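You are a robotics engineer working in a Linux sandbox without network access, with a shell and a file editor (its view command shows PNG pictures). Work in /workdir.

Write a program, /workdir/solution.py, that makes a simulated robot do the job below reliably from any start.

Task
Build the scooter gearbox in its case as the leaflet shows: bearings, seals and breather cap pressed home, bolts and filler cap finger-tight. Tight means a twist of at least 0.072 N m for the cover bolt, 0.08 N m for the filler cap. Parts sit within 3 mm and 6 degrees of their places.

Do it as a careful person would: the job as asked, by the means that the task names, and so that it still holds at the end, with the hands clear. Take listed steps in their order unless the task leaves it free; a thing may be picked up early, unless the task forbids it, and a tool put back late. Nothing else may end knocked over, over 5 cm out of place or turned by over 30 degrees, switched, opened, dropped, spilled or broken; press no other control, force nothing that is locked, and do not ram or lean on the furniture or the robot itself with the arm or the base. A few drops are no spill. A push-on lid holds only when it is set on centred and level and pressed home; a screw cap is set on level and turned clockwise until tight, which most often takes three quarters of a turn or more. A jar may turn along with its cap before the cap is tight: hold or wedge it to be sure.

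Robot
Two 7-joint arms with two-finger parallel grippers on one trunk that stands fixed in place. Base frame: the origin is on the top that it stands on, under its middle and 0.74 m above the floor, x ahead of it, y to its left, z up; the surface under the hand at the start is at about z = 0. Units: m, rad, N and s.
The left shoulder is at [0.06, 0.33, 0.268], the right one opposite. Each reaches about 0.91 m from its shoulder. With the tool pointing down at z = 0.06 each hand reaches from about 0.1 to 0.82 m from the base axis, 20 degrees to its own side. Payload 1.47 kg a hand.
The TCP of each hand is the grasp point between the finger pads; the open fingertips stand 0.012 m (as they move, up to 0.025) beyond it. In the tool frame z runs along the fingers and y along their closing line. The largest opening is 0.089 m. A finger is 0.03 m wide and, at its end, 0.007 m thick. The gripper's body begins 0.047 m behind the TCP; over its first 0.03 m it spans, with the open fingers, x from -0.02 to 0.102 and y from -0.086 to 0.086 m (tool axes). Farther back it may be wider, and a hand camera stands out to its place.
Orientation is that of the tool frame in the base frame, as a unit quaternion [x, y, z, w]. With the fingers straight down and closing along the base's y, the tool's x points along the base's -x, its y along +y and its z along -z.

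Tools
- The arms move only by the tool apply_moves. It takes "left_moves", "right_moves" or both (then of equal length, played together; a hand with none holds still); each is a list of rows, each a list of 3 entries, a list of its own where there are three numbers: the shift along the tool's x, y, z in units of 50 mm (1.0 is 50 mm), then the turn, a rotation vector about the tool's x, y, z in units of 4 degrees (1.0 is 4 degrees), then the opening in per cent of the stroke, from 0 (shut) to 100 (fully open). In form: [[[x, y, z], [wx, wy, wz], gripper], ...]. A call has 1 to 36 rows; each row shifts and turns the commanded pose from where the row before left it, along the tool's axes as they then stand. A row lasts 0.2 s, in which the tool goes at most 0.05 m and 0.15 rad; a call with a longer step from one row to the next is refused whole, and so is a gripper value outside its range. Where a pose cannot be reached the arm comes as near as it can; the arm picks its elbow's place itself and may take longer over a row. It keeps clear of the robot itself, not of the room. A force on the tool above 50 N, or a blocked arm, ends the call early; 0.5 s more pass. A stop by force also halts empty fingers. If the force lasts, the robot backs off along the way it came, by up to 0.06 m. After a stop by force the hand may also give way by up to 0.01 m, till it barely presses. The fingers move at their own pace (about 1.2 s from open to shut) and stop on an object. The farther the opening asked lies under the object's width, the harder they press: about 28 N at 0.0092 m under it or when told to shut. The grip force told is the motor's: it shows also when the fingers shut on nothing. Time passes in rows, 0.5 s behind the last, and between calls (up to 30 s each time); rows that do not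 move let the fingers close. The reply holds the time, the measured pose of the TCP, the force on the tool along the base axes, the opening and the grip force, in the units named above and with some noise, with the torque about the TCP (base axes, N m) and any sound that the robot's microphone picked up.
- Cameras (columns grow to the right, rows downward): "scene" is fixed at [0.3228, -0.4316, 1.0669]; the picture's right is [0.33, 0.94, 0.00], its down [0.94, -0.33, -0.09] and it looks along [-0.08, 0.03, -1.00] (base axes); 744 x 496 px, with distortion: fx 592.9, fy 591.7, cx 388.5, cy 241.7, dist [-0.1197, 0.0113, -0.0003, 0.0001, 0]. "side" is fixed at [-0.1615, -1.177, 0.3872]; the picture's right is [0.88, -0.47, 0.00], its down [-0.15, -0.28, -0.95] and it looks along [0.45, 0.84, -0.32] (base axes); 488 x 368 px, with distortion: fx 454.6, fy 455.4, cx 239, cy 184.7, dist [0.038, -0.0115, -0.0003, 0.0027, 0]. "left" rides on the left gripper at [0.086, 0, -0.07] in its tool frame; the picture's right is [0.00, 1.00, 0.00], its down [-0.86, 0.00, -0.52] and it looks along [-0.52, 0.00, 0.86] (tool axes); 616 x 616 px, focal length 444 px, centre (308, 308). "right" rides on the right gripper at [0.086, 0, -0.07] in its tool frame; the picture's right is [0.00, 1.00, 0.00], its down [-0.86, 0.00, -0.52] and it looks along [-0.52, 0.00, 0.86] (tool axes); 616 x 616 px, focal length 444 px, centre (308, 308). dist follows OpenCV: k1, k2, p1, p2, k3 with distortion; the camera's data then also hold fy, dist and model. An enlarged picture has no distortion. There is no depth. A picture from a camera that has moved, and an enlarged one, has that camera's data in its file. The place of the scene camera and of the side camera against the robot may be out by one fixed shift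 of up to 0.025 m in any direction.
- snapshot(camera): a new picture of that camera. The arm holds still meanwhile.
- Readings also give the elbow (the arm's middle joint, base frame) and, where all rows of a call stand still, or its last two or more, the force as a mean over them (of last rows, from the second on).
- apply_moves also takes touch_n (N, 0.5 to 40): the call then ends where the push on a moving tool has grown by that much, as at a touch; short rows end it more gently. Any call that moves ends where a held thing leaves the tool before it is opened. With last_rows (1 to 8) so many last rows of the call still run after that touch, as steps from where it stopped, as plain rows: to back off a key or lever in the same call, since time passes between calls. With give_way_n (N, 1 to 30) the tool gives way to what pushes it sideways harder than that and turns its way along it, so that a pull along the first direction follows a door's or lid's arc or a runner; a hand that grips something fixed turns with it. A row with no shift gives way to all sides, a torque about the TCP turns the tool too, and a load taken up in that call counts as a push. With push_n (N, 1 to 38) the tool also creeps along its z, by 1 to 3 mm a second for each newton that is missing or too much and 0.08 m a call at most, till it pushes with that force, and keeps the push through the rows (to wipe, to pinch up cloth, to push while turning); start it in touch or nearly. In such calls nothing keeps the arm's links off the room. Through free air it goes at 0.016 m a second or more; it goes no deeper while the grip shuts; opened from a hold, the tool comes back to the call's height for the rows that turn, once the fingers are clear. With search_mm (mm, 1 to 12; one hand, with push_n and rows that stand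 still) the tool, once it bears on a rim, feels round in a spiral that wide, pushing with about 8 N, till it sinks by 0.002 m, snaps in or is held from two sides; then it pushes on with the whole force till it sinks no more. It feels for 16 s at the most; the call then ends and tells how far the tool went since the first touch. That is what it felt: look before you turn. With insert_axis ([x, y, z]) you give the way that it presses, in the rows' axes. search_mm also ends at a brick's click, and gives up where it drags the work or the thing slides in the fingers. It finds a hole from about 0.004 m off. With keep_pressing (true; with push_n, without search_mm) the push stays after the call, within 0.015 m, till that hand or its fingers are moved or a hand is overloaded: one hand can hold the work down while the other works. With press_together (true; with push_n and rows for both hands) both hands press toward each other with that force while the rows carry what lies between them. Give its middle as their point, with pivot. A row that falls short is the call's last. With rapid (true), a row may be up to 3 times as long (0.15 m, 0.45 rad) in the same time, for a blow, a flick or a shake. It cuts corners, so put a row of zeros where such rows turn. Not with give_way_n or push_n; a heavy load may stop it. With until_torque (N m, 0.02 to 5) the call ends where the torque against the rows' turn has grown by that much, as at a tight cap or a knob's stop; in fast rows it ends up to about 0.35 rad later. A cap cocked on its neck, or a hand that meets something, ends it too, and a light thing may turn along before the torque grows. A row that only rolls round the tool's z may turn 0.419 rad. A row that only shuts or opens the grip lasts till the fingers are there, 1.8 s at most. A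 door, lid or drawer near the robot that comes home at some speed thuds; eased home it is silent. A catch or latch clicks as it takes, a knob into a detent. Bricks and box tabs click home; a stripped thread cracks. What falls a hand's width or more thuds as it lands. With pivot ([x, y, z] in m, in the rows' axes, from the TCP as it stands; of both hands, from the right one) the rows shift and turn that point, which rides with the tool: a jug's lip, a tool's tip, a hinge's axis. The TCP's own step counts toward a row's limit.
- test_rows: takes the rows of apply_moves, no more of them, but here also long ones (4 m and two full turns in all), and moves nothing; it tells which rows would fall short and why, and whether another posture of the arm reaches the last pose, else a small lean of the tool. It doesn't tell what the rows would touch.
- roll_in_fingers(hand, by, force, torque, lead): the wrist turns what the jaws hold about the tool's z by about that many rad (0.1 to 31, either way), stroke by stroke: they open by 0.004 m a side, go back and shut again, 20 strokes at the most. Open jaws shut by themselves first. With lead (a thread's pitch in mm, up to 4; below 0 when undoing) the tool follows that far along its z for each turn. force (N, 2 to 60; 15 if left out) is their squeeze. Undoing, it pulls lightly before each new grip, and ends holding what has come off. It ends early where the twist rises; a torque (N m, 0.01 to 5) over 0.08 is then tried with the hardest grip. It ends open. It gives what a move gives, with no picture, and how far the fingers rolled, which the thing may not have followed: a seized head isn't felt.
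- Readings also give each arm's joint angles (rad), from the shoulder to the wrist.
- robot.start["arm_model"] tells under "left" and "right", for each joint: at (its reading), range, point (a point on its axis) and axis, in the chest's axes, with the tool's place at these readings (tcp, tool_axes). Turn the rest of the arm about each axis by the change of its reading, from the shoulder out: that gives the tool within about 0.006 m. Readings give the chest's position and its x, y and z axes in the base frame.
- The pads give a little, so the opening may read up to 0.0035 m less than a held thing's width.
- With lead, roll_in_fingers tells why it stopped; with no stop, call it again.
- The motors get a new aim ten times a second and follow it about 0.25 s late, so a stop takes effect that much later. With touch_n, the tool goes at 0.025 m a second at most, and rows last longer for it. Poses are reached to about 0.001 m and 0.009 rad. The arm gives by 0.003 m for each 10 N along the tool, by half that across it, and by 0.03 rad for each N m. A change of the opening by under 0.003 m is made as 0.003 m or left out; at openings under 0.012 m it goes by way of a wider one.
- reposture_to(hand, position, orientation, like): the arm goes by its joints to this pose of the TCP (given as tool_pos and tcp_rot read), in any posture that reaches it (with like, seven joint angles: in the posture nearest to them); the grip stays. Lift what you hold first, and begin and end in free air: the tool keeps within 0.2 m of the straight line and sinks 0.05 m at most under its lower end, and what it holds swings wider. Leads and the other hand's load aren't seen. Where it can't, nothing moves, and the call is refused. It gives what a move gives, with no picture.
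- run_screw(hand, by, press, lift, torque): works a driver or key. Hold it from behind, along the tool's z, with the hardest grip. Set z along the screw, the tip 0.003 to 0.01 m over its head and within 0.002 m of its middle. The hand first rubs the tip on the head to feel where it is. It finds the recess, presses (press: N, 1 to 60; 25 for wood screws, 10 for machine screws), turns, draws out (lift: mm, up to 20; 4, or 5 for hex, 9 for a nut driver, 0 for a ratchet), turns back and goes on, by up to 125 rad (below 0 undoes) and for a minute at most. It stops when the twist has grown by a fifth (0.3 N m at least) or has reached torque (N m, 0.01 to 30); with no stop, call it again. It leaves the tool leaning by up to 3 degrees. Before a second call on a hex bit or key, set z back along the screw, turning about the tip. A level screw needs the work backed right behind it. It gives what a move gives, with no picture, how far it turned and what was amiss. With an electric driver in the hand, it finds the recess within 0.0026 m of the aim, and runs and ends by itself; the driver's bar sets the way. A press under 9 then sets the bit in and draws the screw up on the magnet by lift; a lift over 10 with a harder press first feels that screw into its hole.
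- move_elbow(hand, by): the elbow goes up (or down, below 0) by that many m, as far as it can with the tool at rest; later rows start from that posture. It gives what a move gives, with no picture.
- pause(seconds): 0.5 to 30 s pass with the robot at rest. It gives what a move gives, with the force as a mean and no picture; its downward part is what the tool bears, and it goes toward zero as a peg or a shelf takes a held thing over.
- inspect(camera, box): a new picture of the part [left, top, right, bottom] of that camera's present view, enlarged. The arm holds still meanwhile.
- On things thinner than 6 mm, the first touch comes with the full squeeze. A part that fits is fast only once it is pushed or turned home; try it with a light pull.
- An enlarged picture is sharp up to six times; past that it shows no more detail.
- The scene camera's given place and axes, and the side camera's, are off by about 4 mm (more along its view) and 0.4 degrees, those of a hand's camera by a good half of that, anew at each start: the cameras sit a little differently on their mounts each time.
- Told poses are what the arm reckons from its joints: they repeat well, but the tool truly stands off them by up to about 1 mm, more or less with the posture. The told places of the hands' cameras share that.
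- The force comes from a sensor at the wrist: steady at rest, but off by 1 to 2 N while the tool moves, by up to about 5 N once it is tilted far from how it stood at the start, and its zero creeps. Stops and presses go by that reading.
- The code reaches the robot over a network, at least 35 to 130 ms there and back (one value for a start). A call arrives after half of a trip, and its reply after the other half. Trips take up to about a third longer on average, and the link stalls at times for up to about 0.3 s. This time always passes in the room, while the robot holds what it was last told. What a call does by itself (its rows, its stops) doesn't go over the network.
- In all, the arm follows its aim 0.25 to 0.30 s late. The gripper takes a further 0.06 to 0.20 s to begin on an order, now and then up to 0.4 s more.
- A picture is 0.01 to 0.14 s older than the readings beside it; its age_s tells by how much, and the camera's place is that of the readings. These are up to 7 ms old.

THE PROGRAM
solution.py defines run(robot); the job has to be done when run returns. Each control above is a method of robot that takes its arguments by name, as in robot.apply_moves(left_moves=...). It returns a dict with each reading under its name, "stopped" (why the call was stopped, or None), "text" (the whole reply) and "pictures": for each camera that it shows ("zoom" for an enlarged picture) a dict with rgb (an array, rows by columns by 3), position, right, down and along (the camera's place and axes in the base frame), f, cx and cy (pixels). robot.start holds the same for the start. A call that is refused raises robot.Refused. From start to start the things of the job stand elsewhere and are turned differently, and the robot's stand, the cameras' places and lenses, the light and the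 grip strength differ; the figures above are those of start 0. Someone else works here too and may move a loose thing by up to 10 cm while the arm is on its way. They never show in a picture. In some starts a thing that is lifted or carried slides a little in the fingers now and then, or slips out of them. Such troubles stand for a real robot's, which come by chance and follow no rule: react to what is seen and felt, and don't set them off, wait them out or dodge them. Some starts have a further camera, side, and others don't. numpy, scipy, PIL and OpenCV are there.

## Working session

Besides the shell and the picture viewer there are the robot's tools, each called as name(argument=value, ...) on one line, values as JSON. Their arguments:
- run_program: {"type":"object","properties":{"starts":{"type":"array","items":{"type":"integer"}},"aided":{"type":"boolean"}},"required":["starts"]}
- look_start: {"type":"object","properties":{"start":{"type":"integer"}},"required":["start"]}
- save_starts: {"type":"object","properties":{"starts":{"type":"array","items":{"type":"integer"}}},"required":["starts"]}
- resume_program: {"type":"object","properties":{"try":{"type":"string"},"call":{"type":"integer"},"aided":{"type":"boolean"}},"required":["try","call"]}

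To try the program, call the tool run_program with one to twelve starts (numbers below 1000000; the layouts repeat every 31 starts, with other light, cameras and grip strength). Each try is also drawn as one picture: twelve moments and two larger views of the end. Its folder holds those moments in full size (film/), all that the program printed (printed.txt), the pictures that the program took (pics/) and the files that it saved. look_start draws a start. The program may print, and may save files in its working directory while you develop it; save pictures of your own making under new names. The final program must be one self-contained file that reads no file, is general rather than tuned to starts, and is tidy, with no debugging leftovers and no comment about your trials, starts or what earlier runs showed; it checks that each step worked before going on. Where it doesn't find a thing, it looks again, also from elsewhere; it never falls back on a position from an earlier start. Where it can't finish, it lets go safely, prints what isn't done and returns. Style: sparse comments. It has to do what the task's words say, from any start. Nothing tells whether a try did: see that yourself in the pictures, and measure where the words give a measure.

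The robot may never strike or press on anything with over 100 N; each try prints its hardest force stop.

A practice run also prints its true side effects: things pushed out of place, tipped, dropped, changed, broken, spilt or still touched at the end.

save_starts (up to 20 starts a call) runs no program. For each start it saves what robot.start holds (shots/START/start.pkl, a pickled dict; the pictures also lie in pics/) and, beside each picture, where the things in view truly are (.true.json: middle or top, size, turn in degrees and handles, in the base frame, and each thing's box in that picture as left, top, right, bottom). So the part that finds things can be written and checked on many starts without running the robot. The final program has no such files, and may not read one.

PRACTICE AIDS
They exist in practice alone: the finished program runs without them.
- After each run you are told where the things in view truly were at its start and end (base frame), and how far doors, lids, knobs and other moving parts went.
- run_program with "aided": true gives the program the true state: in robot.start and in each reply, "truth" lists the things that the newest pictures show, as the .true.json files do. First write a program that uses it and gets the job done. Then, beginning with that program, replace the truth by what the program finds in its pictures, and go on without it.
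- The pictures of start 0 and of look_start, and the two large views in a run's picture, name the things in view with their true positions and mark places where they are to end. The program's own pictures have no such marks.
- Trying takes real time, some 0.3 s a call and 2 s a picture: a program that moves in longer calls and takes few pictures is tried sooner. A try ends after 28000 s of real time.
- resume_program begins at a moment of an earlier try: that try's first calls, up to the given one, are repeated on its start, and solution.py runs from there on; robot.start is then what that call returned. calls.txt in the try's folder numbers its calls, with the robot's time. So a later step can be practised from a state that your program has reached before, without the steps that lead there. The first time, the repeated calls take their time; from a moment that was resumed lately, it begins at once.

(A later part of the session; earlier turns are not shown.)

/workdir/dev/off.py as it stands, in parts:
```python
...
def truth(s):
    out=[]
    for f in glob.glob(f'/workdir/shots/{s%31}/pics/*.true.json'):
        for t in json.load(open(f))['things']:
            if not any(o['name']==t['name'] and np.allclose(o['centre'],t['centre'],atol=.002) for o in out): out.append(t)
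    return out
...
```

run_program(starts=[320,339,314,337,315,330,313,340,324,331,319,322], aided=true)

```text
start 320: the simulator could not run this start; take another

start 339: the program ran to its end; ended at 846 s after 596 calls; force stops 0; side effects: gb gasket is still touched; picture: runs/031_start339/film.png
truly, at the start (base frame, m): input shaft middle [0.417, -0.342, 0.047], turned -89.0 degrees; countershaft middle [0.418, -0.427, 0.032], turned -89.0 degrees; output shaft middle [0.419, -0.512, 0.052], turned -89.0 degrees; final gear middle [0.255, -0.609, 0.011], turned -89.0 degrees; thrust washer middle [0.372, -0.574, 0.015], turned -85.0 degrees; hollow dowel middle [0.214, -0.676, 0.009], turned -115.0 degrees; hollow dowel middle [0.16, -0.632, 0.009], turned -51.0 degrees; case gasket middle [0.365, -0.145, 0.013], turned -94.0 degrees; gearbox cover middle [0.177, -0.158, 0.009], turned -103.0 degrees; small ball bearing middle [0.129, -0.47, 0.005], turned -89.0 degrees; medium ball bearing middle [0.112, -0.671, 0.006], turned -95.0 degrees; large ball bearing middle [0.142, -0.755, 0.006], turned -123.0 degrees; cover bolt middle [0.432, -0.592, 0.018], turned -94.0 degrees; cover bolt middle [0.429, -0.628, 0.018], turned -94.0 degrees; cover bolt middle [0.426, -0.664, 0.018], turned -94.0 degrees; cover bolt middle [0.424, -0.7, 0.018], turned -94.0 degrees
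truly, at the end (base frame, m): input shaft middle [0.24, -0.373, 0.059], turned 72.0 degrees; countershaft middle [0.24, -0.423, 0.045], turned -100.0 degrees; output shaft middle [0.24, -0.477, 0.066], turned -109.0 degrees; final gear middle [0.24, -0.477, 0.054], turned -119.0 degrees; thrust washer middle [0.241, -0.423, 0.059], turned -98.0 degrees; hollow dowel middle [0.179, -0.475, 0.065], turned 166.0 degrees; hollow dowel middle [0.298, -0.413, 0.065], turned 24.0 degrees; case gasket middle [0.366, -0.14, 0.019], turned -90.0 degrees; gearbox cover middle [0.177, -0.158, 0.009], turned -103.0 degrees; small ball bearing middle [0.24, -0.373, 0.021], turned -178.0 degrees; medium ball bearing middle [0.24, -0.423, 0.022], turned -111.0 degrees; large ball bearing middle [0.24, -0.477, 0.022], turned -133.0 degrees; cover bolt middle [0.432, -0.592, 0.018], turned -94.0 degrees; cover bolt middle [0.429, -0.628, 0.018], turned -94.0 degrees; cover bolt middle [0.426, -0.664, 0.018], turned -94.0 degrees; cover bolt middle [0.424, -0.7, 0.018], turned -94.0 degrees
the gasket sits badly in the fingers
gave up at 10 the gasket sits badly in the fingers

start 314: the program ran to its end; ended at 2686 s after 1481 calls; force stops 0; side effects: none; picture: runs/031_start314/film.png
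truly, at the start (base frame, m): input shaft middle [0.436, -0.335, 0.047], turned -100.0 degrees; countershaft middle [0.421, -0.418, 0.032], turned -100.0 degrees; output shaft middle [0.406, -0.502, 0.052], turned -100.0 degrees; final gear middle [0.238, -0.627, 0.011], turned -94.0 degrees; thrust washer middle [0.348, -0.591, 0.015], turned -104.0 degrees; hollow dowel middle [0.168, -0.754, 0.009], turned -73.0 degrees; hollow dowel middle [0.16, -0.612, 0.009], turned -83.0 degrees; case gasket middle [0.36, -0.117, 0.013], turned -79.0 degrees; gearbox cover middle [0.17, -0.163, 0.009], turned -99.0 degrees; small ball bearing middle [0.091, -0.494, 0.005], turned -99.0 degrees; medium ball bearing middle [0.132, -0.683, 0.006], turned -69.0 degrees; large ball bearing middle [0.023, -0.671, 0.006], turned -119.0 degrees; cover bolt middle [0.41, -0.611, 0.018], turned -80.0 degrees; cover bolt middle [0.417, -0.647, 0.018], turned -80.0 degrees; cover bolt middle [0.423, -0.682, 0.018], turned -80.0 degrees; cover bolt middle [0.429, -0.718, 0.018], turned -80.0 degrees
truly, at the end (base frame, m): input shaft middle [0.24, -0.373, 0.059], turned 79.0 degrees; countershaft middle [0.24, -0.423, 0.045], turned -109.0 degrees; output shaft middle [0.24, -0.477, 0.066], turned -121.0 degrees; final gear middle [0.24, -0.477, 0.054], turned -129.0 degrees; thrust washer middle [0.24, -0.423, 0.059], turned -83.0 degrees; hollow dowel middle [0.179, -0.475, 0.065], turned -158.0 degrees; hollow dowel middle [0.298, -0.413, 0.065], turned 3.0 degrees; case gasket middle [0.239, -0.432, 0.065], turned -90.0 degrees; gearbox cover middle [0.239, -0.432, 0.074], turned -90.0 degrees; small ball bearing middle [0.24, -0.373, 0.021], turned -168.0 degrees; medium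 ball bearing middle [0.24, -0.423, 0.022], turned -64.0 degrees; large ball bearing middle [0.24, -0.477, 0.022], turned -110.0 degrees; cover bolt middle [0.195, -0.518, 0.064], turned -89.0 degrees; cover bolt middle [0.275, -0.343, 0.064], turned -10.0 degrees; cover bolt middle [0.285, -0.518, 0.064], turned -73.0 degrees; cover bolt middle [0.205, -0.343, 0.064], turned -6.0 degrees
the medium bearing is no longer where it was
the part slipped out of the fingers
the gasket does not go into its seat
the filler cap is no longer where it was
done

start 337: the program ran to its end; ended at 2470 s after 1266 calls; force stops 0; side effects: none; picture: runs/031_start337/film.png
truly, at the start (base frame, m): input shaft middle [0.388, -0.339, 0.047], turned -93.0 degrees; countershaft middle [0.383, -0.424, 0.032], turned -93.0 degrees; output shaft middle [0.379, -0.509, 0.052], turned -93.0 degrees; final gear middle [0.232, -0.616, 0.011], turned -96.0 degrees; thrust washer middle [0.324, -0.587, 0.015], turned -73.0 degrees; hollow dowel middle [0.226, -0.704, 0.009], turned -85.0 degrees; hollow dowel middle [0.296, -0.715, 0.009], turned -69.0 degrees; case gasket middle [0.372, -0.163, 0.013], turned -87.0 degrees; gearbox cover middle [0.187, -0.166, 0.009], turned -74.0 degrees; small ball bearing middle [0.082, -0.499, 0.005], turned -98.0 degrees; medium ball bearing middle [0.054, -0.654, 0.006], turned -95.0 degrees; large ball bearing middle [0.163, -0.751, 0.006], turned -128.0 degrees; cover bolt middle [0.439, -0.6, 0.018], turned -98.0 degrees; cover bolt middle [0.434, -0.636, 0.018], turned -98.0 degrees; cover bolt middle [0.43, -0.672, 0.018], turned -98.0 degrees; cover bolt middle [0.425, -0.707, 0.018], turned -98.0 degrees
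truly, at the end (base frame, m): input shaft middle [0.24, -0.373, 0.059], turned -3.0 degrees; countershaft middle [0.24, -0.423, 0.045], turned -178.0 degrees; output shaft middle [0.24, -0.477, 0.066], turned -151.0 degrees; final gear middle [0.24, -0.477, 0.054], turned -127.0 degrees; thrust washer middle [0.24, -0.423, 0.059], turned -101.0 degrees; hollow dowel middle [0.179, -0.475, 0.065], turned -180.0 degrees; hollow dowel middle [0.298, -0.413, 0.065], turned 5.0 degrees; case gasket middle [0.239, -0.432, 0.065], turned -90.0 degrees; gearbox cover middle [0.239, -0.432, 0.074], turned -90.0 degrees; small ball bearing middle [0.24, -0.373, 0.021], turned -159.0 degrees; medium ball bearing middle [0.24, -0.423, 0.022], turned -89.0 degrees; large ball bearing middle [0.24, -0.477, 0.022], turned -140.0 degrees; cover bolt middle [0.195, -0.518, 0.064], turned -19.0 degrees; cover bolt middle [0.275, -0.343, 0.064], turned 42.0 degrees; cover bolt middle [0.285, -0.518, 0.064], turned -74.0 degrees; cover bolt middle [0.205, -0.343, 0.064], turned -6.0 degrees
the medium bearing is no longer where it was
the countershaft sits badly in the fingers
done

start 315: the simulator could not run this start; take another

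start 330: the simulator could not run this start; take another

start 313: the program ran to its end; ended at 2321 s after 1234 calls; force stops 0; side effects: none; picture: runs/031_start313/film.png
truly, at the start (base frame, m): input shaft middle [0.426, -0.343, 0.047], turned -90.0 degrees; countershaft middle [0.426, -0.428, 0.032], turned -90.0 degrees; output shaft middle [0.427, -0.513, 0.052], turned -90.0 degrees; final gear middle [0.232, -0.627, 0.011], turned -90.0 degrees; thrust washer middle [0.337, -0.602, 0.015], turned -90.0 degrees; hollow dowel middle [0.122, -0.721, 0.009], turned -57.0 degrees; hollow dowel middle [0.39, -0.665, 0.009], turned -106.0 degrees; case gasket middle [0.388, -0.173, 0.013], turned -90.0 degrees; gearbox cover middle [0.156, -0.135, 0.009], turned -108.0 degrees; small ball bearing middle [0.107, -0.505, 0.005], turned -106.0 degrees; medium ball bearing middle [0.06, -0.588, 0.006], turned -86.0 degrees; large ball bearing middle [0.014, -0.686, 0.006], turned -63.0 degrees; cover bolt middle [0.45, -0.576, 0.018], turned -96.0 degrees; cover bolt middle [0.447, -0.612, 0.018], turned -96.0 degrees; cover bolt middle [0.444, -0.648, 0.018], turned -96.0 degrees; cover bolt middle [0.44, -0.684, 0.018], turned -96.0 degrees
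truly, at the end (base frame, m): input shaft middle [0.24, -0.373, 0.059], turned 75.0 degrees; countershaft middle [0.24, -0.423, 0.045], turned -90.0 degrees; output shaft middle [0.24, -0.477, 0.066], turned -100.0 degrees; final gear middle [0.24, -0.477, 0.054], turned -121.0 degrees; thrust washer middle [0.24, -0.423, 0.059], turned -98.0 degrees; hollow dowel middle [0.179, -0.475, 0.065], turned -141.0 degrees; hollow dowel middle [0.298, -0.413, 0.065], turned 9.0 degrees; case gasket middle [0.239, -0.432, 0.065], turned -90.0 degrees; gearbox cover middle [0.239, -0.432, 0.074], turned -90.0 degrees; small ball bearing middle [0.24, -0.373, 0.021], turned -175.0 degrees; medium ball bearing middle [0.24, -0.423, 0.022], turned -87.0 degrees; large ball bearing middle [0.24, -0.477, 0.022], turned -53.0 degrees; cover bolt middle [0.285, -0.518, 0.064], turned -11.0 degrees; cover bolt middle [0.205, -0.343, 0.064], turned -61.0 degrees; cover bolt middle [0.275, -0.343, 0.064], turned 51.0 degrees; cover bolt middle [0.195, -0.518, 0.064], turned -89.0 degrees
the fingers have no proper hold of the gasket
done

start 340: the simulator could not run this start; take another

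start 324: the program did not end by itself; ended at 25 s after 27 calls; force stops 0; side effects: none; picture: runs/031_start324/film.png
truly, at the start (base frame, m): input shaft middle [0.448, -0.309, 0.047], turned -97.0 degrees; countershaft middle [0.438, -0.393, 0.032], turned -97.0 degrees; output shaft middle [0.428, -0.478, 0.052], turned -97.0 degrees; final gear middle [0.287, -0.634, 0.011], turned -93.0 degrees; thrust washer middle [0.424, -0.584, 0.015], turned -54.0 degrees; hollow dowel middle [0.233, -0.734, 0.009], turned -83.0 degrees; hollow dowel middle [0.191, -0.753, 0.009], turned -86.0 degrees; case gasket middle [0.385, -0.129, 0.013], turned -94.0 degrees; gearbox cover middle [0.184, -0.14, 0.009], turned -65.0 degrees; small ball bearing middle [0.163, -0.487, 0.005], turned -95.0 degrees; medium ball bearing middle [0.09, -0.628, 0.006], turned -69.0 degrees; large ball bearing middle [0.092, -0.715, 0.006], turned -59.0 degrees; cover bolt middle [0.447, -0.65, 0.018], turned -84.0 degrees; cover bolt middle [0.451, -0.686, 0.018], turned -84.0 degrees; cover bolt middle [0.454, -0.722, 0.018], turned -84.0 degrees; cover bolt middle [0.458, -0.758, 0.018], turned -84.0 degrees
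truly, at the end (base frame, m): input shaft middle [0.448, -0.309, 0.047], turned -97.0 degrees; countershaft middle [0.438, -0.393, 0.032], turned -97.0 degrees; output shaft middle [0.428, -0.478, 0.052], turned -97.0 degrees; final gear middle [0.287, -0.634, 0.011], turned -93.0 degrees; thrust washer middle [0.424, -0.584, 0.015], turned -54.0 degrees; hollow dowel middle [0.233, -0.734, 0.009], turned -83.0 degrees; hollow dowel middle [0.191, -0.753, 0.009], turned -86.0 degrees; case gasket middle [0.385, -0.129, 0.013], turned -94.0 degrees; gearbox cover middle [0.184, -0.14, 0.009], turned -65.0 degrees; small ball bearing middle [0.163, -0.487, 0.005], turned -95.0 degrees; medium ball bearing middle [0.09, -0.628, 0.006], turned -69.0 degrees; large ball bearing middle [0.092, -0.715, 0.006], turned -59.0 degrees; cover bolt middle [0.447, -0.65, 0.018], turned -84.0 degrees; cover bolt middle [0.451, -0.686, 0.018], turned -84.0 degrees; cover bolt middle [0.454, -0.722, 0.018], turned -84.0 degrees; cover bolt middle [0.458, -0.758, 0.018], turned -84.0 degrees

start 331: the program did not end by itself; ended at 29 s after 27 calls; force stops 0; side effects: none; picture: runs/031_start331/film.png
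truly, at the start (base frame, m): input shaft middle [0.465, -0.359, 0.047], turned -97.0 degrees; countershaft middle [0.455, -0.444, 0.032], turned -97.0 degrees; output shaft middle [0.446, -0.528, 0.052], turned -97.0 degrees; final gear middle [0.315, -0.63, 0.011], turned -100.0 degrees; thrust washer middle [0.403, -0.601, 0.015], turned -93.0 degrees; hollow dowel middle [0.207, -0.625, 0.009], turned -102.0 degrees; hollow dowel middle [0.243, -0.638, 0.009], turned -82.0 degrees; case gasket middle [0.47, -0.136, 0.013], turned -96.0 degrees; gearbox cover middle [0.22, -0.135, 0.009], turned -125.0 degrees; small ball bearing middle [0.142, -0.499, 0.005], turned -98.0 degrees; medium ball bearing middle [0.098, -0.58, 0.006], turned -99.0 degrees; large ball bearing middle [0.222, -0.757, 0.006], turned -115.0 degrees; cover bolt middle [0.463, -0.615, 0.018], turned -76.0 degrees; cover bolt middle [0.472, -0.65, 0.018], turned -76.0 degrees; cover bolt middle [0.481, -0.685, 0.018], turned -76.0 degrees; cover bolt middle [0.489, -0.72, 0.018], turned -76.0 degrees
truly, at the end (base frame, m): input shaft middle [0.465, -0.359, 0.047], turned -97.0 degrees; countershaft middle [0.455, -0.444, 0.032], turned -97.0 degrees; output shaft middle [0.446, -0.528, 0.052], turned -97.0 degrees; final gear middle [0.315, -0.63, 0.011], turned -100.0 degrees; thrust washer middle [0.403, -0.601, 0.015], turned -93.0 degrees; hollow dowel middle [0.207, -0.625, 0.009], turned -102.0 degrees; hollow dowel middle [0.243, -0.638, 0.009], turned -82.0 degrees; case gasket middle [0.47, -0.136, 0.013], turned -96.0 degrees; gearbox cover middle [0.22, -0.135, 0.009], turned -125.0 degrees; small ball bearing middle [0.142, -0.499, 0.005], turned -98.0 degrees; medium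 ball bearing middle [0.098, -0.58, 0.006], turned -99.0 degrees; large ball bearing middle [0.222, -0.757, 0.006], turned -115.0 degrees; cover bolt middle [0.463, -0.615, 0.018], turned -76.0 degrees; cover bolt middle [0.472, -0.65, 0.018], turned -76.0 degrees; cover bolt middle [0.481, -0.685, 0.018], turned -76.0 degrees; cover bolt middle [0.489, -0.72, 0.018], turned -76.0 degrees

start 319: the simulator could not run this start; take another

start 322: the program did not end by itself; ended at 24 s after 27 calls; force stops 0; side effects: none; picture: runs/031_start322/film.png
truly, at the start (base frame, m): input shaft middle [0.427, -0.325, 0.047], turned -70.0 degrees; countershaft middle [0.455, -0.406, 0.032], turned -70.0 degrees; output shaft middle [0.483, -0.486, 0.052], turned -70.0 degrees; final gear middle [0.312, -0.645, 0.011], turned -82.0 degrees; thrust washer middle [0.404, -0.594, 0.015], turned -88.0 degrees; hollow dowel middle [0.293, -0.728, 0.009], turned -90.0 degrees; hollow dowel middle [0.231, -0.741, 0.009], turned -90.0 degrees; case gasket middle [0.424, -0.124, 0.013], turned -99.0 degrees; gearbox cover middle [0.144, -0.16, 0.009], turned -79.0 degrees; small ball bearing middle [0.226, -0.61, 0.005], turned -64.0 degrees; medium ball bearing middle [0.078, -0.566, 0.006], turned -56.0 degrees; large ball bearing middle [0.121, -0.693, 0.006], turned -123.0 degrees; cover bolt middle [0.456, -0.61, 0.018], turned -90.0 degrees; cover bolt middle [0.456, -0.646, 0.018], turned -90.0 degrees; cover bolt middle [0.456, -0.682, 0.018], turned -90.0 degrees; cover bolt middle [0.456, -0.718, 0.018], turned -90.0 degrees
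truly, at the end (base frame, m): input shaft middle [0.427, -0.325, 0.047], turned -70.0 degrees; countershaft middle [0.455, -0.406, 0.032], turned -70.0 degrees; output shaft middle [0.483, -0.486, 0.052], turned -70.0 degrees; final gear middle [0.312, -0.645, 0.011], turned -82.0 degrees; thrust washer middle [0.404, -0.594, 0.015], turned -88.0 degrees; hollow dowel middle [0.293, -0.728, 0.009], turned -90.0 degrees; hollow dowel middle [0.231, -0.741, 0.009], turned -90.0 degrees; case gasket middle [0.424, -0.124, 0.013], turned -99.0 degrees; gearbox cover middle [0.144, -0.16, 0.009], turned -79.0 degrees; small ball bearing middle [0.226, -0.61, 0.005], turned -64.0 degrees; medium ball bearing middle [0.078, -0.566, 0.006], turned -56.0 degrees; large ball bearing middle [0.121, -0.693, 0.006], turned -123.0 degrees; cover bolt middle [0.456, -0.61, 0.018], turned -90.0 degrees; cover bolt middle [0.456, -0.646, 0.018], turned -90.0 degrees; cover bolt middle [0.456, -0.682, 0.018], turned -90.0 degrees; cover bolt middle [0.456, -0.718, 0.018], turned -90.0 degrees
```

```bash
cd /workdir; free -m; ls runs/031_start324; tail -3 runs/031_start324/log.txt runs/031_start324/printed.txt runs/031_start324/calls.txt; ls -la --time-style=full-iso runs/031_*/log.txt runs/031_*/film.png; df -h /workdir | tail -1
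```

```text
               total        used        free      shared  buff/cache   available
Mem:            3984         358        3594          13         258        3626
Swap:              0           0           0
calls.txt
err.txt
film
film.png
log.txt
pics
printed.txt
solution.py
truth.jsonl
-rw-r--r-- 1 agent agent 1493350 1970-01-01 00:00:00.000000000 +0000 runs/031_start313/film.png
-rw-r--r-- 1 agent agent  179963 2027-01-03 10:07:24.192901074 +0000 runs/031_start313/log.txt
-rw-r--r-- 1 agent agent 1447448 1970-01-01 00:00:00.000000000 +0000 runs/031_start314/film.png
-rw-r--r-- 1 agent agent  215013 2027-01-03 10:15:20.100918468 +0000 runs/031_start314/log.txt
-rw-r--r-- 1 agent agent    2511 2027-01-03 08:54:12.720740569 +0000 runs/031_start315/log.txt
-rw-r--r-- 1 agent agent    2483 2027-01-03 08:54:12.352740556 +0000 runs/031_start319/log.txt
-rw-r--r-- 1 agent agent    2516 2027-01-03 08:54:29.156741170 +0000 runs/031_start320/log.txt
-rw-r--r-- 1 agent agent 1017142 1970-01-01 00:00:00.000000000 +0000 runs/031_start322/film.png
-rw-r--r-- 1 agent agent    2483 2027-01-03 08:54:25.752741046 +0000 runs/031_start322/log.txt
-rw-r--r-- 1 agent agent 1044831 1970-01-01 00:00:00.000000000 +0000 runs/031_start324/film.png
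-rw-r--r-- 1 agent agent    2489 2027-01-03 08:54:26.308741066 +0000 runs/031_start324/log.txt
-rw-r--r-- 1 agent agent    2509 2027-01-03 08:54:25.472741035 +0000 runs/031_start330/log.txt
-rw-r--r-- 1 agent agent  963327 1970-01-01 00:00:00.000000000 +0000 runs/031_start331/film.png
-rw-r--r-- 1 agent agent    2507 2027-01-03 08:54:13.376740593 +0000 runs/031_start331/log.txt
-rw-r--r-- 1 agent agent 1486238 1970-01-01 00:00:00.000000000 +0000 runs/031_start337/film.png
-rw-r--r-- 1 agent agent  183027 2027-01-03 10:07:51.456902071 +0000 runs/031_start337/log.txt
-rw-r--r-- 1 agent agent 1490490 1970-01-01 00:00:00.000000000 +0000 runs/031_start339/film.png
-rw-r--r-- 1 agent agent   85549 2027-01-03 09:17:46.356792237 +0000 runs/031_start339/log.txt
-rw-r--r-- 1 agent agent    2489 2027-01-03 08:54:13.464931264 +0000 runs/031_start340/log.txt
/dev/vda        252G  2.7G   79G   4% /tail: option used in invalid context -- 3
```

View /workdir/runs/031_start314/film.png

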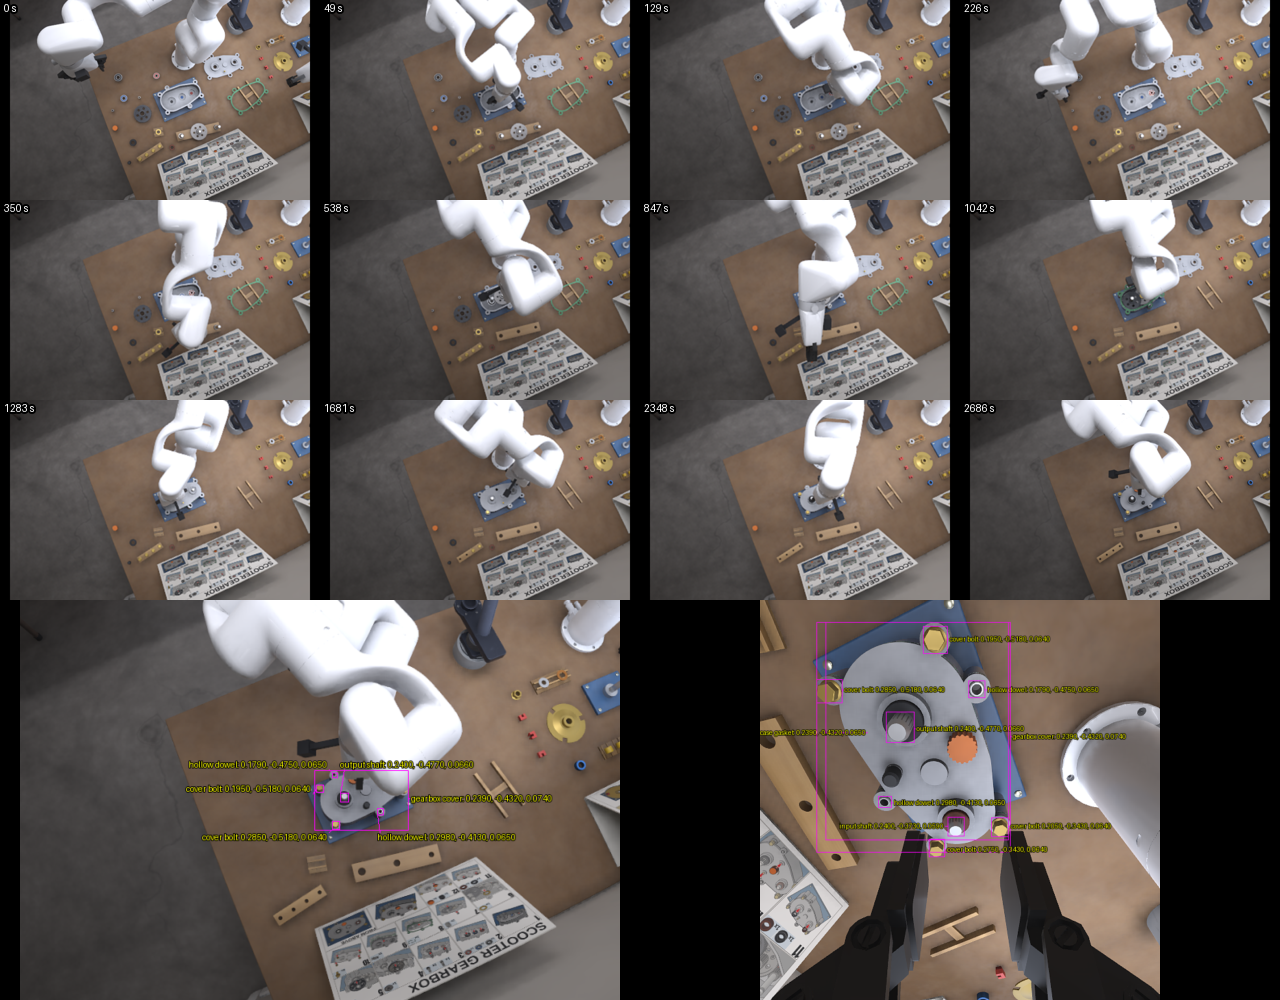

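```bash
cd /workdir && cat > dev/seat.sh <<'E'
#!/bin/bash
# seat.sh run seat [pattern]: notes of one seat, each with the last call number
f=$(ls -d /workdir/runs/$1*|head -1)/log.txt
awk -v s=$2 '/^[0-9]+ /{n=$1} /##### /{on=($2==s)} on{ if ($0 ~ /^ /) print n $0; else print }' $f | grep -E "${3:-^[0-9]+   |STOP|reach|heard|roll_i}" | sed -E 's/ w=\[ *-?0\. +-?0\. +-?0\. *\]//; s/apply_ //; s/ +/ /g; s/stopped in row/row/; s/ \(right hand\)//; s/\[ /[/g' | cut -c1-${W:-200}
E
chmod +x dev/seat.sh
cat > dev/tru.py <<'E'
import sys,json,glob
d=glob.glob(f'/workdir/runs/{sys.argv[1]}*')[0]; a,b=int(sys.argv[3]),int(sys.argv[4]); last=None
for l in open(d+'/truth.jsonl'):
    r=json.loads(l)
    if a<=r['n']<=b:
        t=[([round(1000*x) for x in t[1]],t[2],t[3],[round(1000*x) for x in t[4]]) for t in r['t'] if sys.argv[2] in t[0]]
        if t and t!=last: print(r['n'],t); last=t
E
for s in 4 6 8 13; do W=330 dev/seat.sh 031_start314 $s | grep -v -E 'lined|locate|sight|roll_i' | head -22; done
```

```text
255 ##### 4 input shaft
259 look input shaft [0.65 -0.66 0.04] 0.04 0.93
262 grip 14.90 [-0.23 -0.04 -0.34] [0. 0.1 0. ]
263 ref [-0.29 -0.26 -3.54] [-0.21 -0.17 -3.54] [0.22 -0.18 -3.89] [-0.54 0.04] 0.98 0.98
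280 wide 0.98
280 hold [-0.21 -0.17 -3.54] [-0.06 -0.03 2.98] -2.32 [1.03 -0.12] 0.98
283 hold [-0.28 -0.2 -0.56] [-0.09 0.01 0.07] -0.00 [0.97 -0.06] 0.81
293 fed 0.01 [-0.3 0.2 2.2]
353 ##### 6 final gear
360 look final gear [0.48 -0.78 -0.11] -0.11 0.87
363 grip 29.50 [-0.3 -0.1 0.59] [0.5 0.7 0.3]
364 ref [0.06 -0.35 16.71] [-0.02 -0.17 16.7 ] [0.1 -0.17 16.55] [0. 0.03] 0.72 0.71
366 r5 d=[0. 0. -177.] g=0.0 -> t=558 p=[238. -627.9 178.3] yaw=123.9 tilt=[-0. -0.3] F=[0.1 0.2 -0.3] T=[-0.01 0.01 -0.01] o=0.0/18 STOP row 4: the held thing left the tool; the commanded pose is now the measured one
366 TROUBLE the part slipped out of the fingers
398 look final gear [0.45 -0.15 0.02] 0.02 0.88
401 grip 29.50 [0.24 0.46 0.46] [-0.2 0.3 1.1]
402 ref [0.31 0.45 16.57] [0.42 -0.2 16.58] [0.42 -0.2 16.58] [0.02 -0.14] 0.70 0.70
407 hold [0.42 -0.2 16.58] [0.04 0. -0.06] 0.01 [0.03 -0.16] 0.71
410 hold [0.41 -0.2 16.57] [0.02 0. -0.02] -0.00 [0.04 -0.18] 0.70
424 fed 63.25 [0. -0.1 0.1]
431 fed 13.65 [0.4 -0.6 0.1]
438 fed 0.45 [-2.4 1.9 8.9]
490 ##### 8 dowel
497 look dowel [-0.15 0.57 0. ] 0.00 1.00
500 grip 12.00 [0.41 -0.41 0.15] [0.4 0. 0.1]
501 ref [-0.55 0.26 12.4 ] [0.03 -0.2 12.4 ] [-0.04 -0.2 12.47] [-0.08 -0.19] 1.00 1.00
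506 wide 1.00
506 hold [0.03 -0.2 12.4 ] [0.02 0.01 1.48] -1.09 [0.12 -0.17] 1.00
509 hold [0.05 -0.18 13.88] [0.05 0. -0.05] 0.00 [0.04 -0.17] 1.00
523 fed 6.65 [-2.7 0.8 9.2]
528 r14 d=[-0.5 0. 20.8] w=[-0.2 -0. -0. ] g=0.0 touch_n=4 -> t=796 p=[299.2 -413.2 104.6] yaw=-165.1 tilt=[0. 0.] F=[0.3 0.1 0.5] T=[-0.01 0.04 -0.01] o=0.0/23 STOP row 11: touch
528 touch 7.03
531 press 5.83 [-3.3 1.1 14.5] False
536 press 2.23 [-4.9 1.5 27. ] False
538 press 0.93 [-8. 1.5 37.4] False
540 press 0.93 [-7.8 4.7 45.4] False
542 press 0.83 [-6.6 3.7 47.9] False
973 ##### 13 bolt
977 look bolt [-0.29 -0.6 0.15] 0.15 0.86
980 grip 12.70 [-0.2 0.12 0.45] [0.9 0.4 -0.6]
981 ref [-0.1 -0.3 18.75] [-0.21 -0.17 18.75] [0.07 -0.19 18.44] [-0.25 3.7 ] 0.70 0.71
998 wide 0.83
998 hold [-0.21 -0.17 18.75] [-0.03 0.07 2.26] -1.55 [0.09 0.32] 0.83
1001 hold [-0.24 -0.1 21. ] [-0. -0.05 -0.02] 0.02 [0.02 0.22] 0.84
1009 fed 18.99 [-0.1 0. 0. ]
1010 r3 d=[-0. -0. 6.] g=0.0 touch_n=4 -> t=1568 p=[206.4 -342.9 120.1] yaw=114.9 tilt=[-0.3 -0.3] F=[1.1 -0.2 -0.6] T=[0.01 0.16 -0.02] o=12.7/28 STOP row 3: touch
1019 fed 7.99 [-1.7 -0.4 6.2]
1040 twists -0.02 [0.07 0.08 0.08 0.11 0.14 0.21 0.21] 13.70
```

```bash
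cd /workdir && ls && wc -l src/*.py && cat src/a_head.py src/b_parts.py
```

```text
dev
pics
runs
shots
solution.py
src
src_old
start0
   70 src/a_head.py
  155 src/b_parts.py
  239 src/c_vision.py
  222 src/d_hand.py
  135 src/e_bench.py
  362 src/f_job.py
   88 src/z_dev.py
 1271 total
"""Builds the scooter gearbox with the right hand, in the order of the leaflet.

Lengths are in mm and angles in rad. Poses are 4 x 4 matrices in the robot's base frame.
"""
from dataclasses import dataclass, replace
from itertools import combinations, permutations, product

import cv2
import numpy as np
from scipy import ndimage
from scipy.optimize import least_squares
from scipy.spatial.transform import Rotation

DEG = np.pi / 180


class Trouble(Exception):
    """A step did not work this time."""


class GiveUp(Exception):
    """The job cannot go on."""


# Poses

def pose(xyz=(0, 0, 0), turn=(0, 0, 0)):
    matrix = np.eye(4)
    matrix[:3, :3] = Rotation.from_rotvec(turn).as_matrix()
    matrix[:3, 3] = xyz
    return matrix


def level(x, y, z, yaw=0.0):
    return pose((x, y, z), (0, 0, yaw))


def upright(x, y, z, yaw, pitch=0.0):
    """Tool pose with the fingers down; the camera looks towards the bearing yaw."""
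    return level(x, y, z, yaw) @ pose(turn=(0, np.pi - pitch, 0))


def carry(matrix, points):
    return np.asarray(points, float) @ matrix[:3, :3].T + matrix[:3, 3]


def inverse(matrix):
    return np.linalg.inv(matrix)


def turn_of(matrix):
    return Rotation.from_matrix(matrix[:3, :3]).as_rotvec()


def yaw_of(matrix):
    return np.arctan2(-matrix[0, 1], matrix[1, 1])


def tilt_of(matrix):
    return np.arccos(min(1.0, abs(matrix[2, 2])))


def wrap(angle, period=2 * np.pi):
    return (angle + period / 2) % period - period / 2


def distance(a, b):
    return float(np.hypot(a[0] - b[0], a[1] - b[1]))


# Shapes. An edge point is x, y, z, its outward normal, and the side from which it shows (0: any, 1: near, -1: far).

def circle(radius, z, x=0.0, y=0.0, side=0):
    angles = np.linspace(0, 2 * np.pi, int(np.clip(5 * radius, 24, 80)), endpoint=False)
    c, s = np.cos(angles), np.sin(angles)
    return np.c_[x + radius * c, y + radius * s, z + 0 * c, c, s, side + 0 * c]


def rings(z, *radii):
    return np.vstack([circle(radius, z) for radius in radii])


def moved(edges, by):
    return np.c_[carry(by, edges[:, :3]), edges[:, 3:5] @ by[:2, :2].T, edges[:, 5]]


def repeated(edges, count):
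    return np.vstack([moved(edges, level(0, 0, 0, 2 * np.pi * i / count)) for i in range(count)])


def straight(x, y_from, y_to, z):
    return np.linspace((x, y_from, z, 1, 0, 0), (x, y_to, z, 1, 0, 0), 8)


# The case, its gasket and its cover share one plan, with x towards the output shaft.
INPUT, COUNTER, OUTPUT = (-57.8, 0.0), (-7.6, 0.0), (46.6, 0.0)
BOLT_HOLES = ((87.55, 45.47), (-87.55, -35.33), (87.55, -45.47), (-87.55, 35.33))
DOWEL_HOLES = ((-17.87, 58.3), (44.5, -61.25))
NIPPLE, FILLER_HOLE = (6.35, 34.13), (8.4, -34.14)
CAVITY = ((INPUT, 32.5), (COUNTER, 46.3), (OUTPUT, 48.2))
WALL, LUG = 6.0, 11.0


def beyond_cavity(points):
    angles = np.linspace(0, 2 * np.pi, 180, endpoint=False)
    normals = np.c_[np.cos(angles), np.sin(angles)]
    support = np.max([normals @ centre + radius for centre, radius in CAVITY], 0)
    return (np.asarray(points)[..., :2] @ normals.T - support).max(-1)


def contour(grown, z):
    """The cavity's outline, grown outwards."""
    corners = np.vstack([circle(radius + grown, 0, *centre)[:, :2] for centre, radius in CAVITY])
    hull = cv2.convexHull(corners.astype(np.float32))[:, 0].astype(float)
    loop = np.vstack([hull, hull[:1]])
    run = np.r_[0, np.cumsum(np.linalg.norm(np.diff(loop, axis=0), axis=1))]
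    at = np.arange(0, run[-1], 2.5)
    x, y = (np.interp(at, run, loop[:, i]) for i in (0, 1))
    normal = np.c_[np.roll(y, -1) - np.roll(y, 1), np.roll(x, 1) - np.roll(x, -1)]
    return np.c_[x, y, z + 0 * x, normal / np.linalg.norm(normal, axis=1, keepdims=True), 0 * x]


def flange(z, bolt_radius, dowel_radius, hollow):
    outer = contour(WALL, z)
    edges = [contour(0, z)] if hollow else []
    for centre in BOLT_HOLES + DOWEL_HOLES:
        lug = circle(LUG, z, *centre)
        outer = outer[np.linalg.norm(outer[:, :2] - centre, axis=1) > LUG + 1]
        edges += [lug[beyond_cavity(lug) > WALL + 1],
                  circle(bolt_radius if centre in BOLT_HOLES else dowel_radius, z, *centre)]
    return np.vstack(edges + [outer])


# Tints as log(red / green) and log(green / blue) with their spreads, then brightness against the surroundings.
TINTS = {
    "table": (0.24, 0.26, 0.10, 0.20, 0.0, 9.0),
    "wood": (0.23, 0.35, 0.13, 0.20, 0.0, 9.0),
    "grey": (0.04, 0.02, 0.12, 0.18, 0.0, 9.0),
    "bright": (0.04, 0.03, 0.13, 0.20, 0.9, 9.0),
    "dark": (0.03, 0.0, 0.12, 0.18, 0.0, 0.95),
    "hole": (0.17, 0.14, 0.18, 0.24, 0.0, 1.0),
    "blue": (-0.32, -0.42, 0.25, 0.25, 0.0, 9.0),
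    "red": (0.78, 0.10, 0.22, 0.15, 0.0, 9.0),
    "brown": (0.47, 0.17, 0.12, 0.13, 0.0, 9.0),
    "orange": (0.57, 0.64, 0.20, 0.36, 0.0, 9.0),
    "yellow": (0.18, 0.64, 0.16, 0.20, 0.0, 9.0),
    "green": (-0.34, 0.27, 0.20, 0.20, 0.0, 9.0),
}


@dataclass(frozen=True, eq=False)
class Kind:
    """A kind of part; its frame lies in the middle of its top face.

    It is searched for by its rims and by the tints at its probes, and measured by its edges, which repeat
    with the period. It lies raised above the table if it comes on a stand. The search ignores finer detail.
    """
    name: str
    height: float
    radius: float
    rims: np.ndarray
    probes: tuple
    edges: np.ndarray
    period: float = 0.0
    raised: float = 0.0
    detail: float = 0.2

    @property
    def top(self):
        return self.height + self.raised


def ring_part(name, height, radius, radii, *probes):
    probes = [(tint, circle(at, 0)) for tint, at in probes] + [("table", circle(radius + 5, -height / 2))]
    return Kind(name, height, radius, rings(0, *radii), tuple(probes), rings(0, *radii))


def shaft(name, height, radius, face, *steps):
    probes = (("bright", circle(3.0, 0)), ("grey", circle(radius - 2, 24 - height, side=1)),
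              ("wood", circle(17, 10 - height, side=1)))
    edges = np.vstack([circle(face, 0)] + [circle(*step, side=1) for step in steps])
    return Kind(name, height, radius, circle(face, 0), probes, edges, raised=6)


def gear(name, height, radius, hub, recess, hole, raised):
    probes = (("grey", circle(hub[-1] - 2.5, 0)), ("grey", circle(recess[0] + 2, recess[1])))
    edges = np.vstack([rings(0, *hub), repeated(circle(*hole), 6)])
    return Kind(name, height, radius, np.vstack([rings(0, *hub), circle(*recess)]), probes, edges, 60 * DEG, raised)


def flange_part(name, height, holes, hollow, tint, raised=0.0, more=np.zeros((0, 6))):
    edges = flange(0, *holes, hollow)
    return Kind(name, height, 105, edges, ((tint, contour(3, 0)),), np.vstack([edges, more]), 360 * DEG, raised)


LARGE_BEARING = ring_part("large bearing", 12, 20, (9.16, 11.16, 17.34, 19.06), ("dark", 14.2), ("bright", 10.2))
MEDIUM_BEARING = ring_part("medium bearing", 11, 17.5, (8.16, 10.16, 14.86, 16.58), ("blue", 12.5))
SMALL_BEARING = ring_part("small bearing", 10, 16, (6.7, 8.66, 13.38, 15.04), ("red", 11))
DOWEL = ring_part("dowel", 18, 6, (3.94, 5.14), ("bright", 4.6), ("hole", 1.5))
OUTPUT_SEAL = ring_part("output seal", 9, 16, (8.6, 15.24), ("dark", 10.2), ("dark", 13.5))
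INPUT_SEAL = ring_part("input seal", 9, 13, (7.76, 12.12), ("brown", 10))
BREATHER = replace(ring_part("breather cap", 15, 7.5, (5.5,), ("dark", 1.5), ("dark", 4.6)),
                   rims=np.vstack([circle(5.5, 0), circle(7.5, -2)]),
                   edges=np.vstack([circle(5.5, 0), circle(7.5, -2), circle(7.5, -15, side=1)]))
FLUTE = np.array([(12.52, 0, 0, 1, 0, 0), (11.13, 1.96, 0, 0.985, 0.174, 0),
                  (11.85, 1.13, 0, 0.62, 0.78, 0), (11.85, -1.13, 0, 0.62, -0.78, 0)])
FILLER = replace(ring_part("filler cap", 21, 12.5, (11.9,), ("orange", 3), ("orange", 9)),
                 edges=repeated(FLUTE, 18), period=20 * DEG, detail=0.9)
OUTPUT_SHAFT = shaft("output shaft", 92, 12, 6.22, (9.73, -68.85), (11.97, -68.85), (11.97, -83.7))
INPUT_SHAFT = shaft("input shaft", 82, 10.5, 5.54, (7.35, -57))
COUNTERSHAFT = gear("countershaft", 52, 39, (5.52,), (31.9, -31), (4.95, -33.45, 21.97), 6)
FINAL_GEAR = gear("final gear", 22, 43, (9.87, 15.02), (34.85, -10), (5.93, -12.55, 24.95), 0)
WASHER = Kind("thrust washer", 2, 13, rings(0, 7.7, 13), (("yellow", circle(10.3, 0)), ("hole", circle(3, 0))),
              rings(0, 7.7, 13), raised=14)
RAILS = repeated(np.vstack([straight(x, side * 13, side * 19, -2) for x in (7, 11.2) for side in (1, -1)]), 2)
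BOLT = Kind("bolt", 36, 8.5, circle(6.8, 0), (("yellow", circle(4, 0)), ("yellow", circle(7, -9))),
            np.vstack([repeated(straight(6.07, -2.6, 2.6, 0), 6), circle(8.47, -9.34, side=1),
                       circle(8.47, -10.26, side=1), circle(3.8, -33.6, side=1)]), 60 * DEG)
CASE = flange_part("case", 63.7, (4.05, 6.06), True, "grey")
GASKET = flange_part("gasket", 1.2, (4.5, 6.3), True, "green", 12)
COVER = flange_part("cover", 6, (4.48, 6.24), False, "grey", more=np.vstack(
    [circle(radius, 12, *centre) for centre, radii in ((INPUT, (13.17, 18.1)), (OUTPUT, (16.19, 21.12)))
     for radius in radii] + [circle(6.08, 3, *FILLER_HOLE)]))
```

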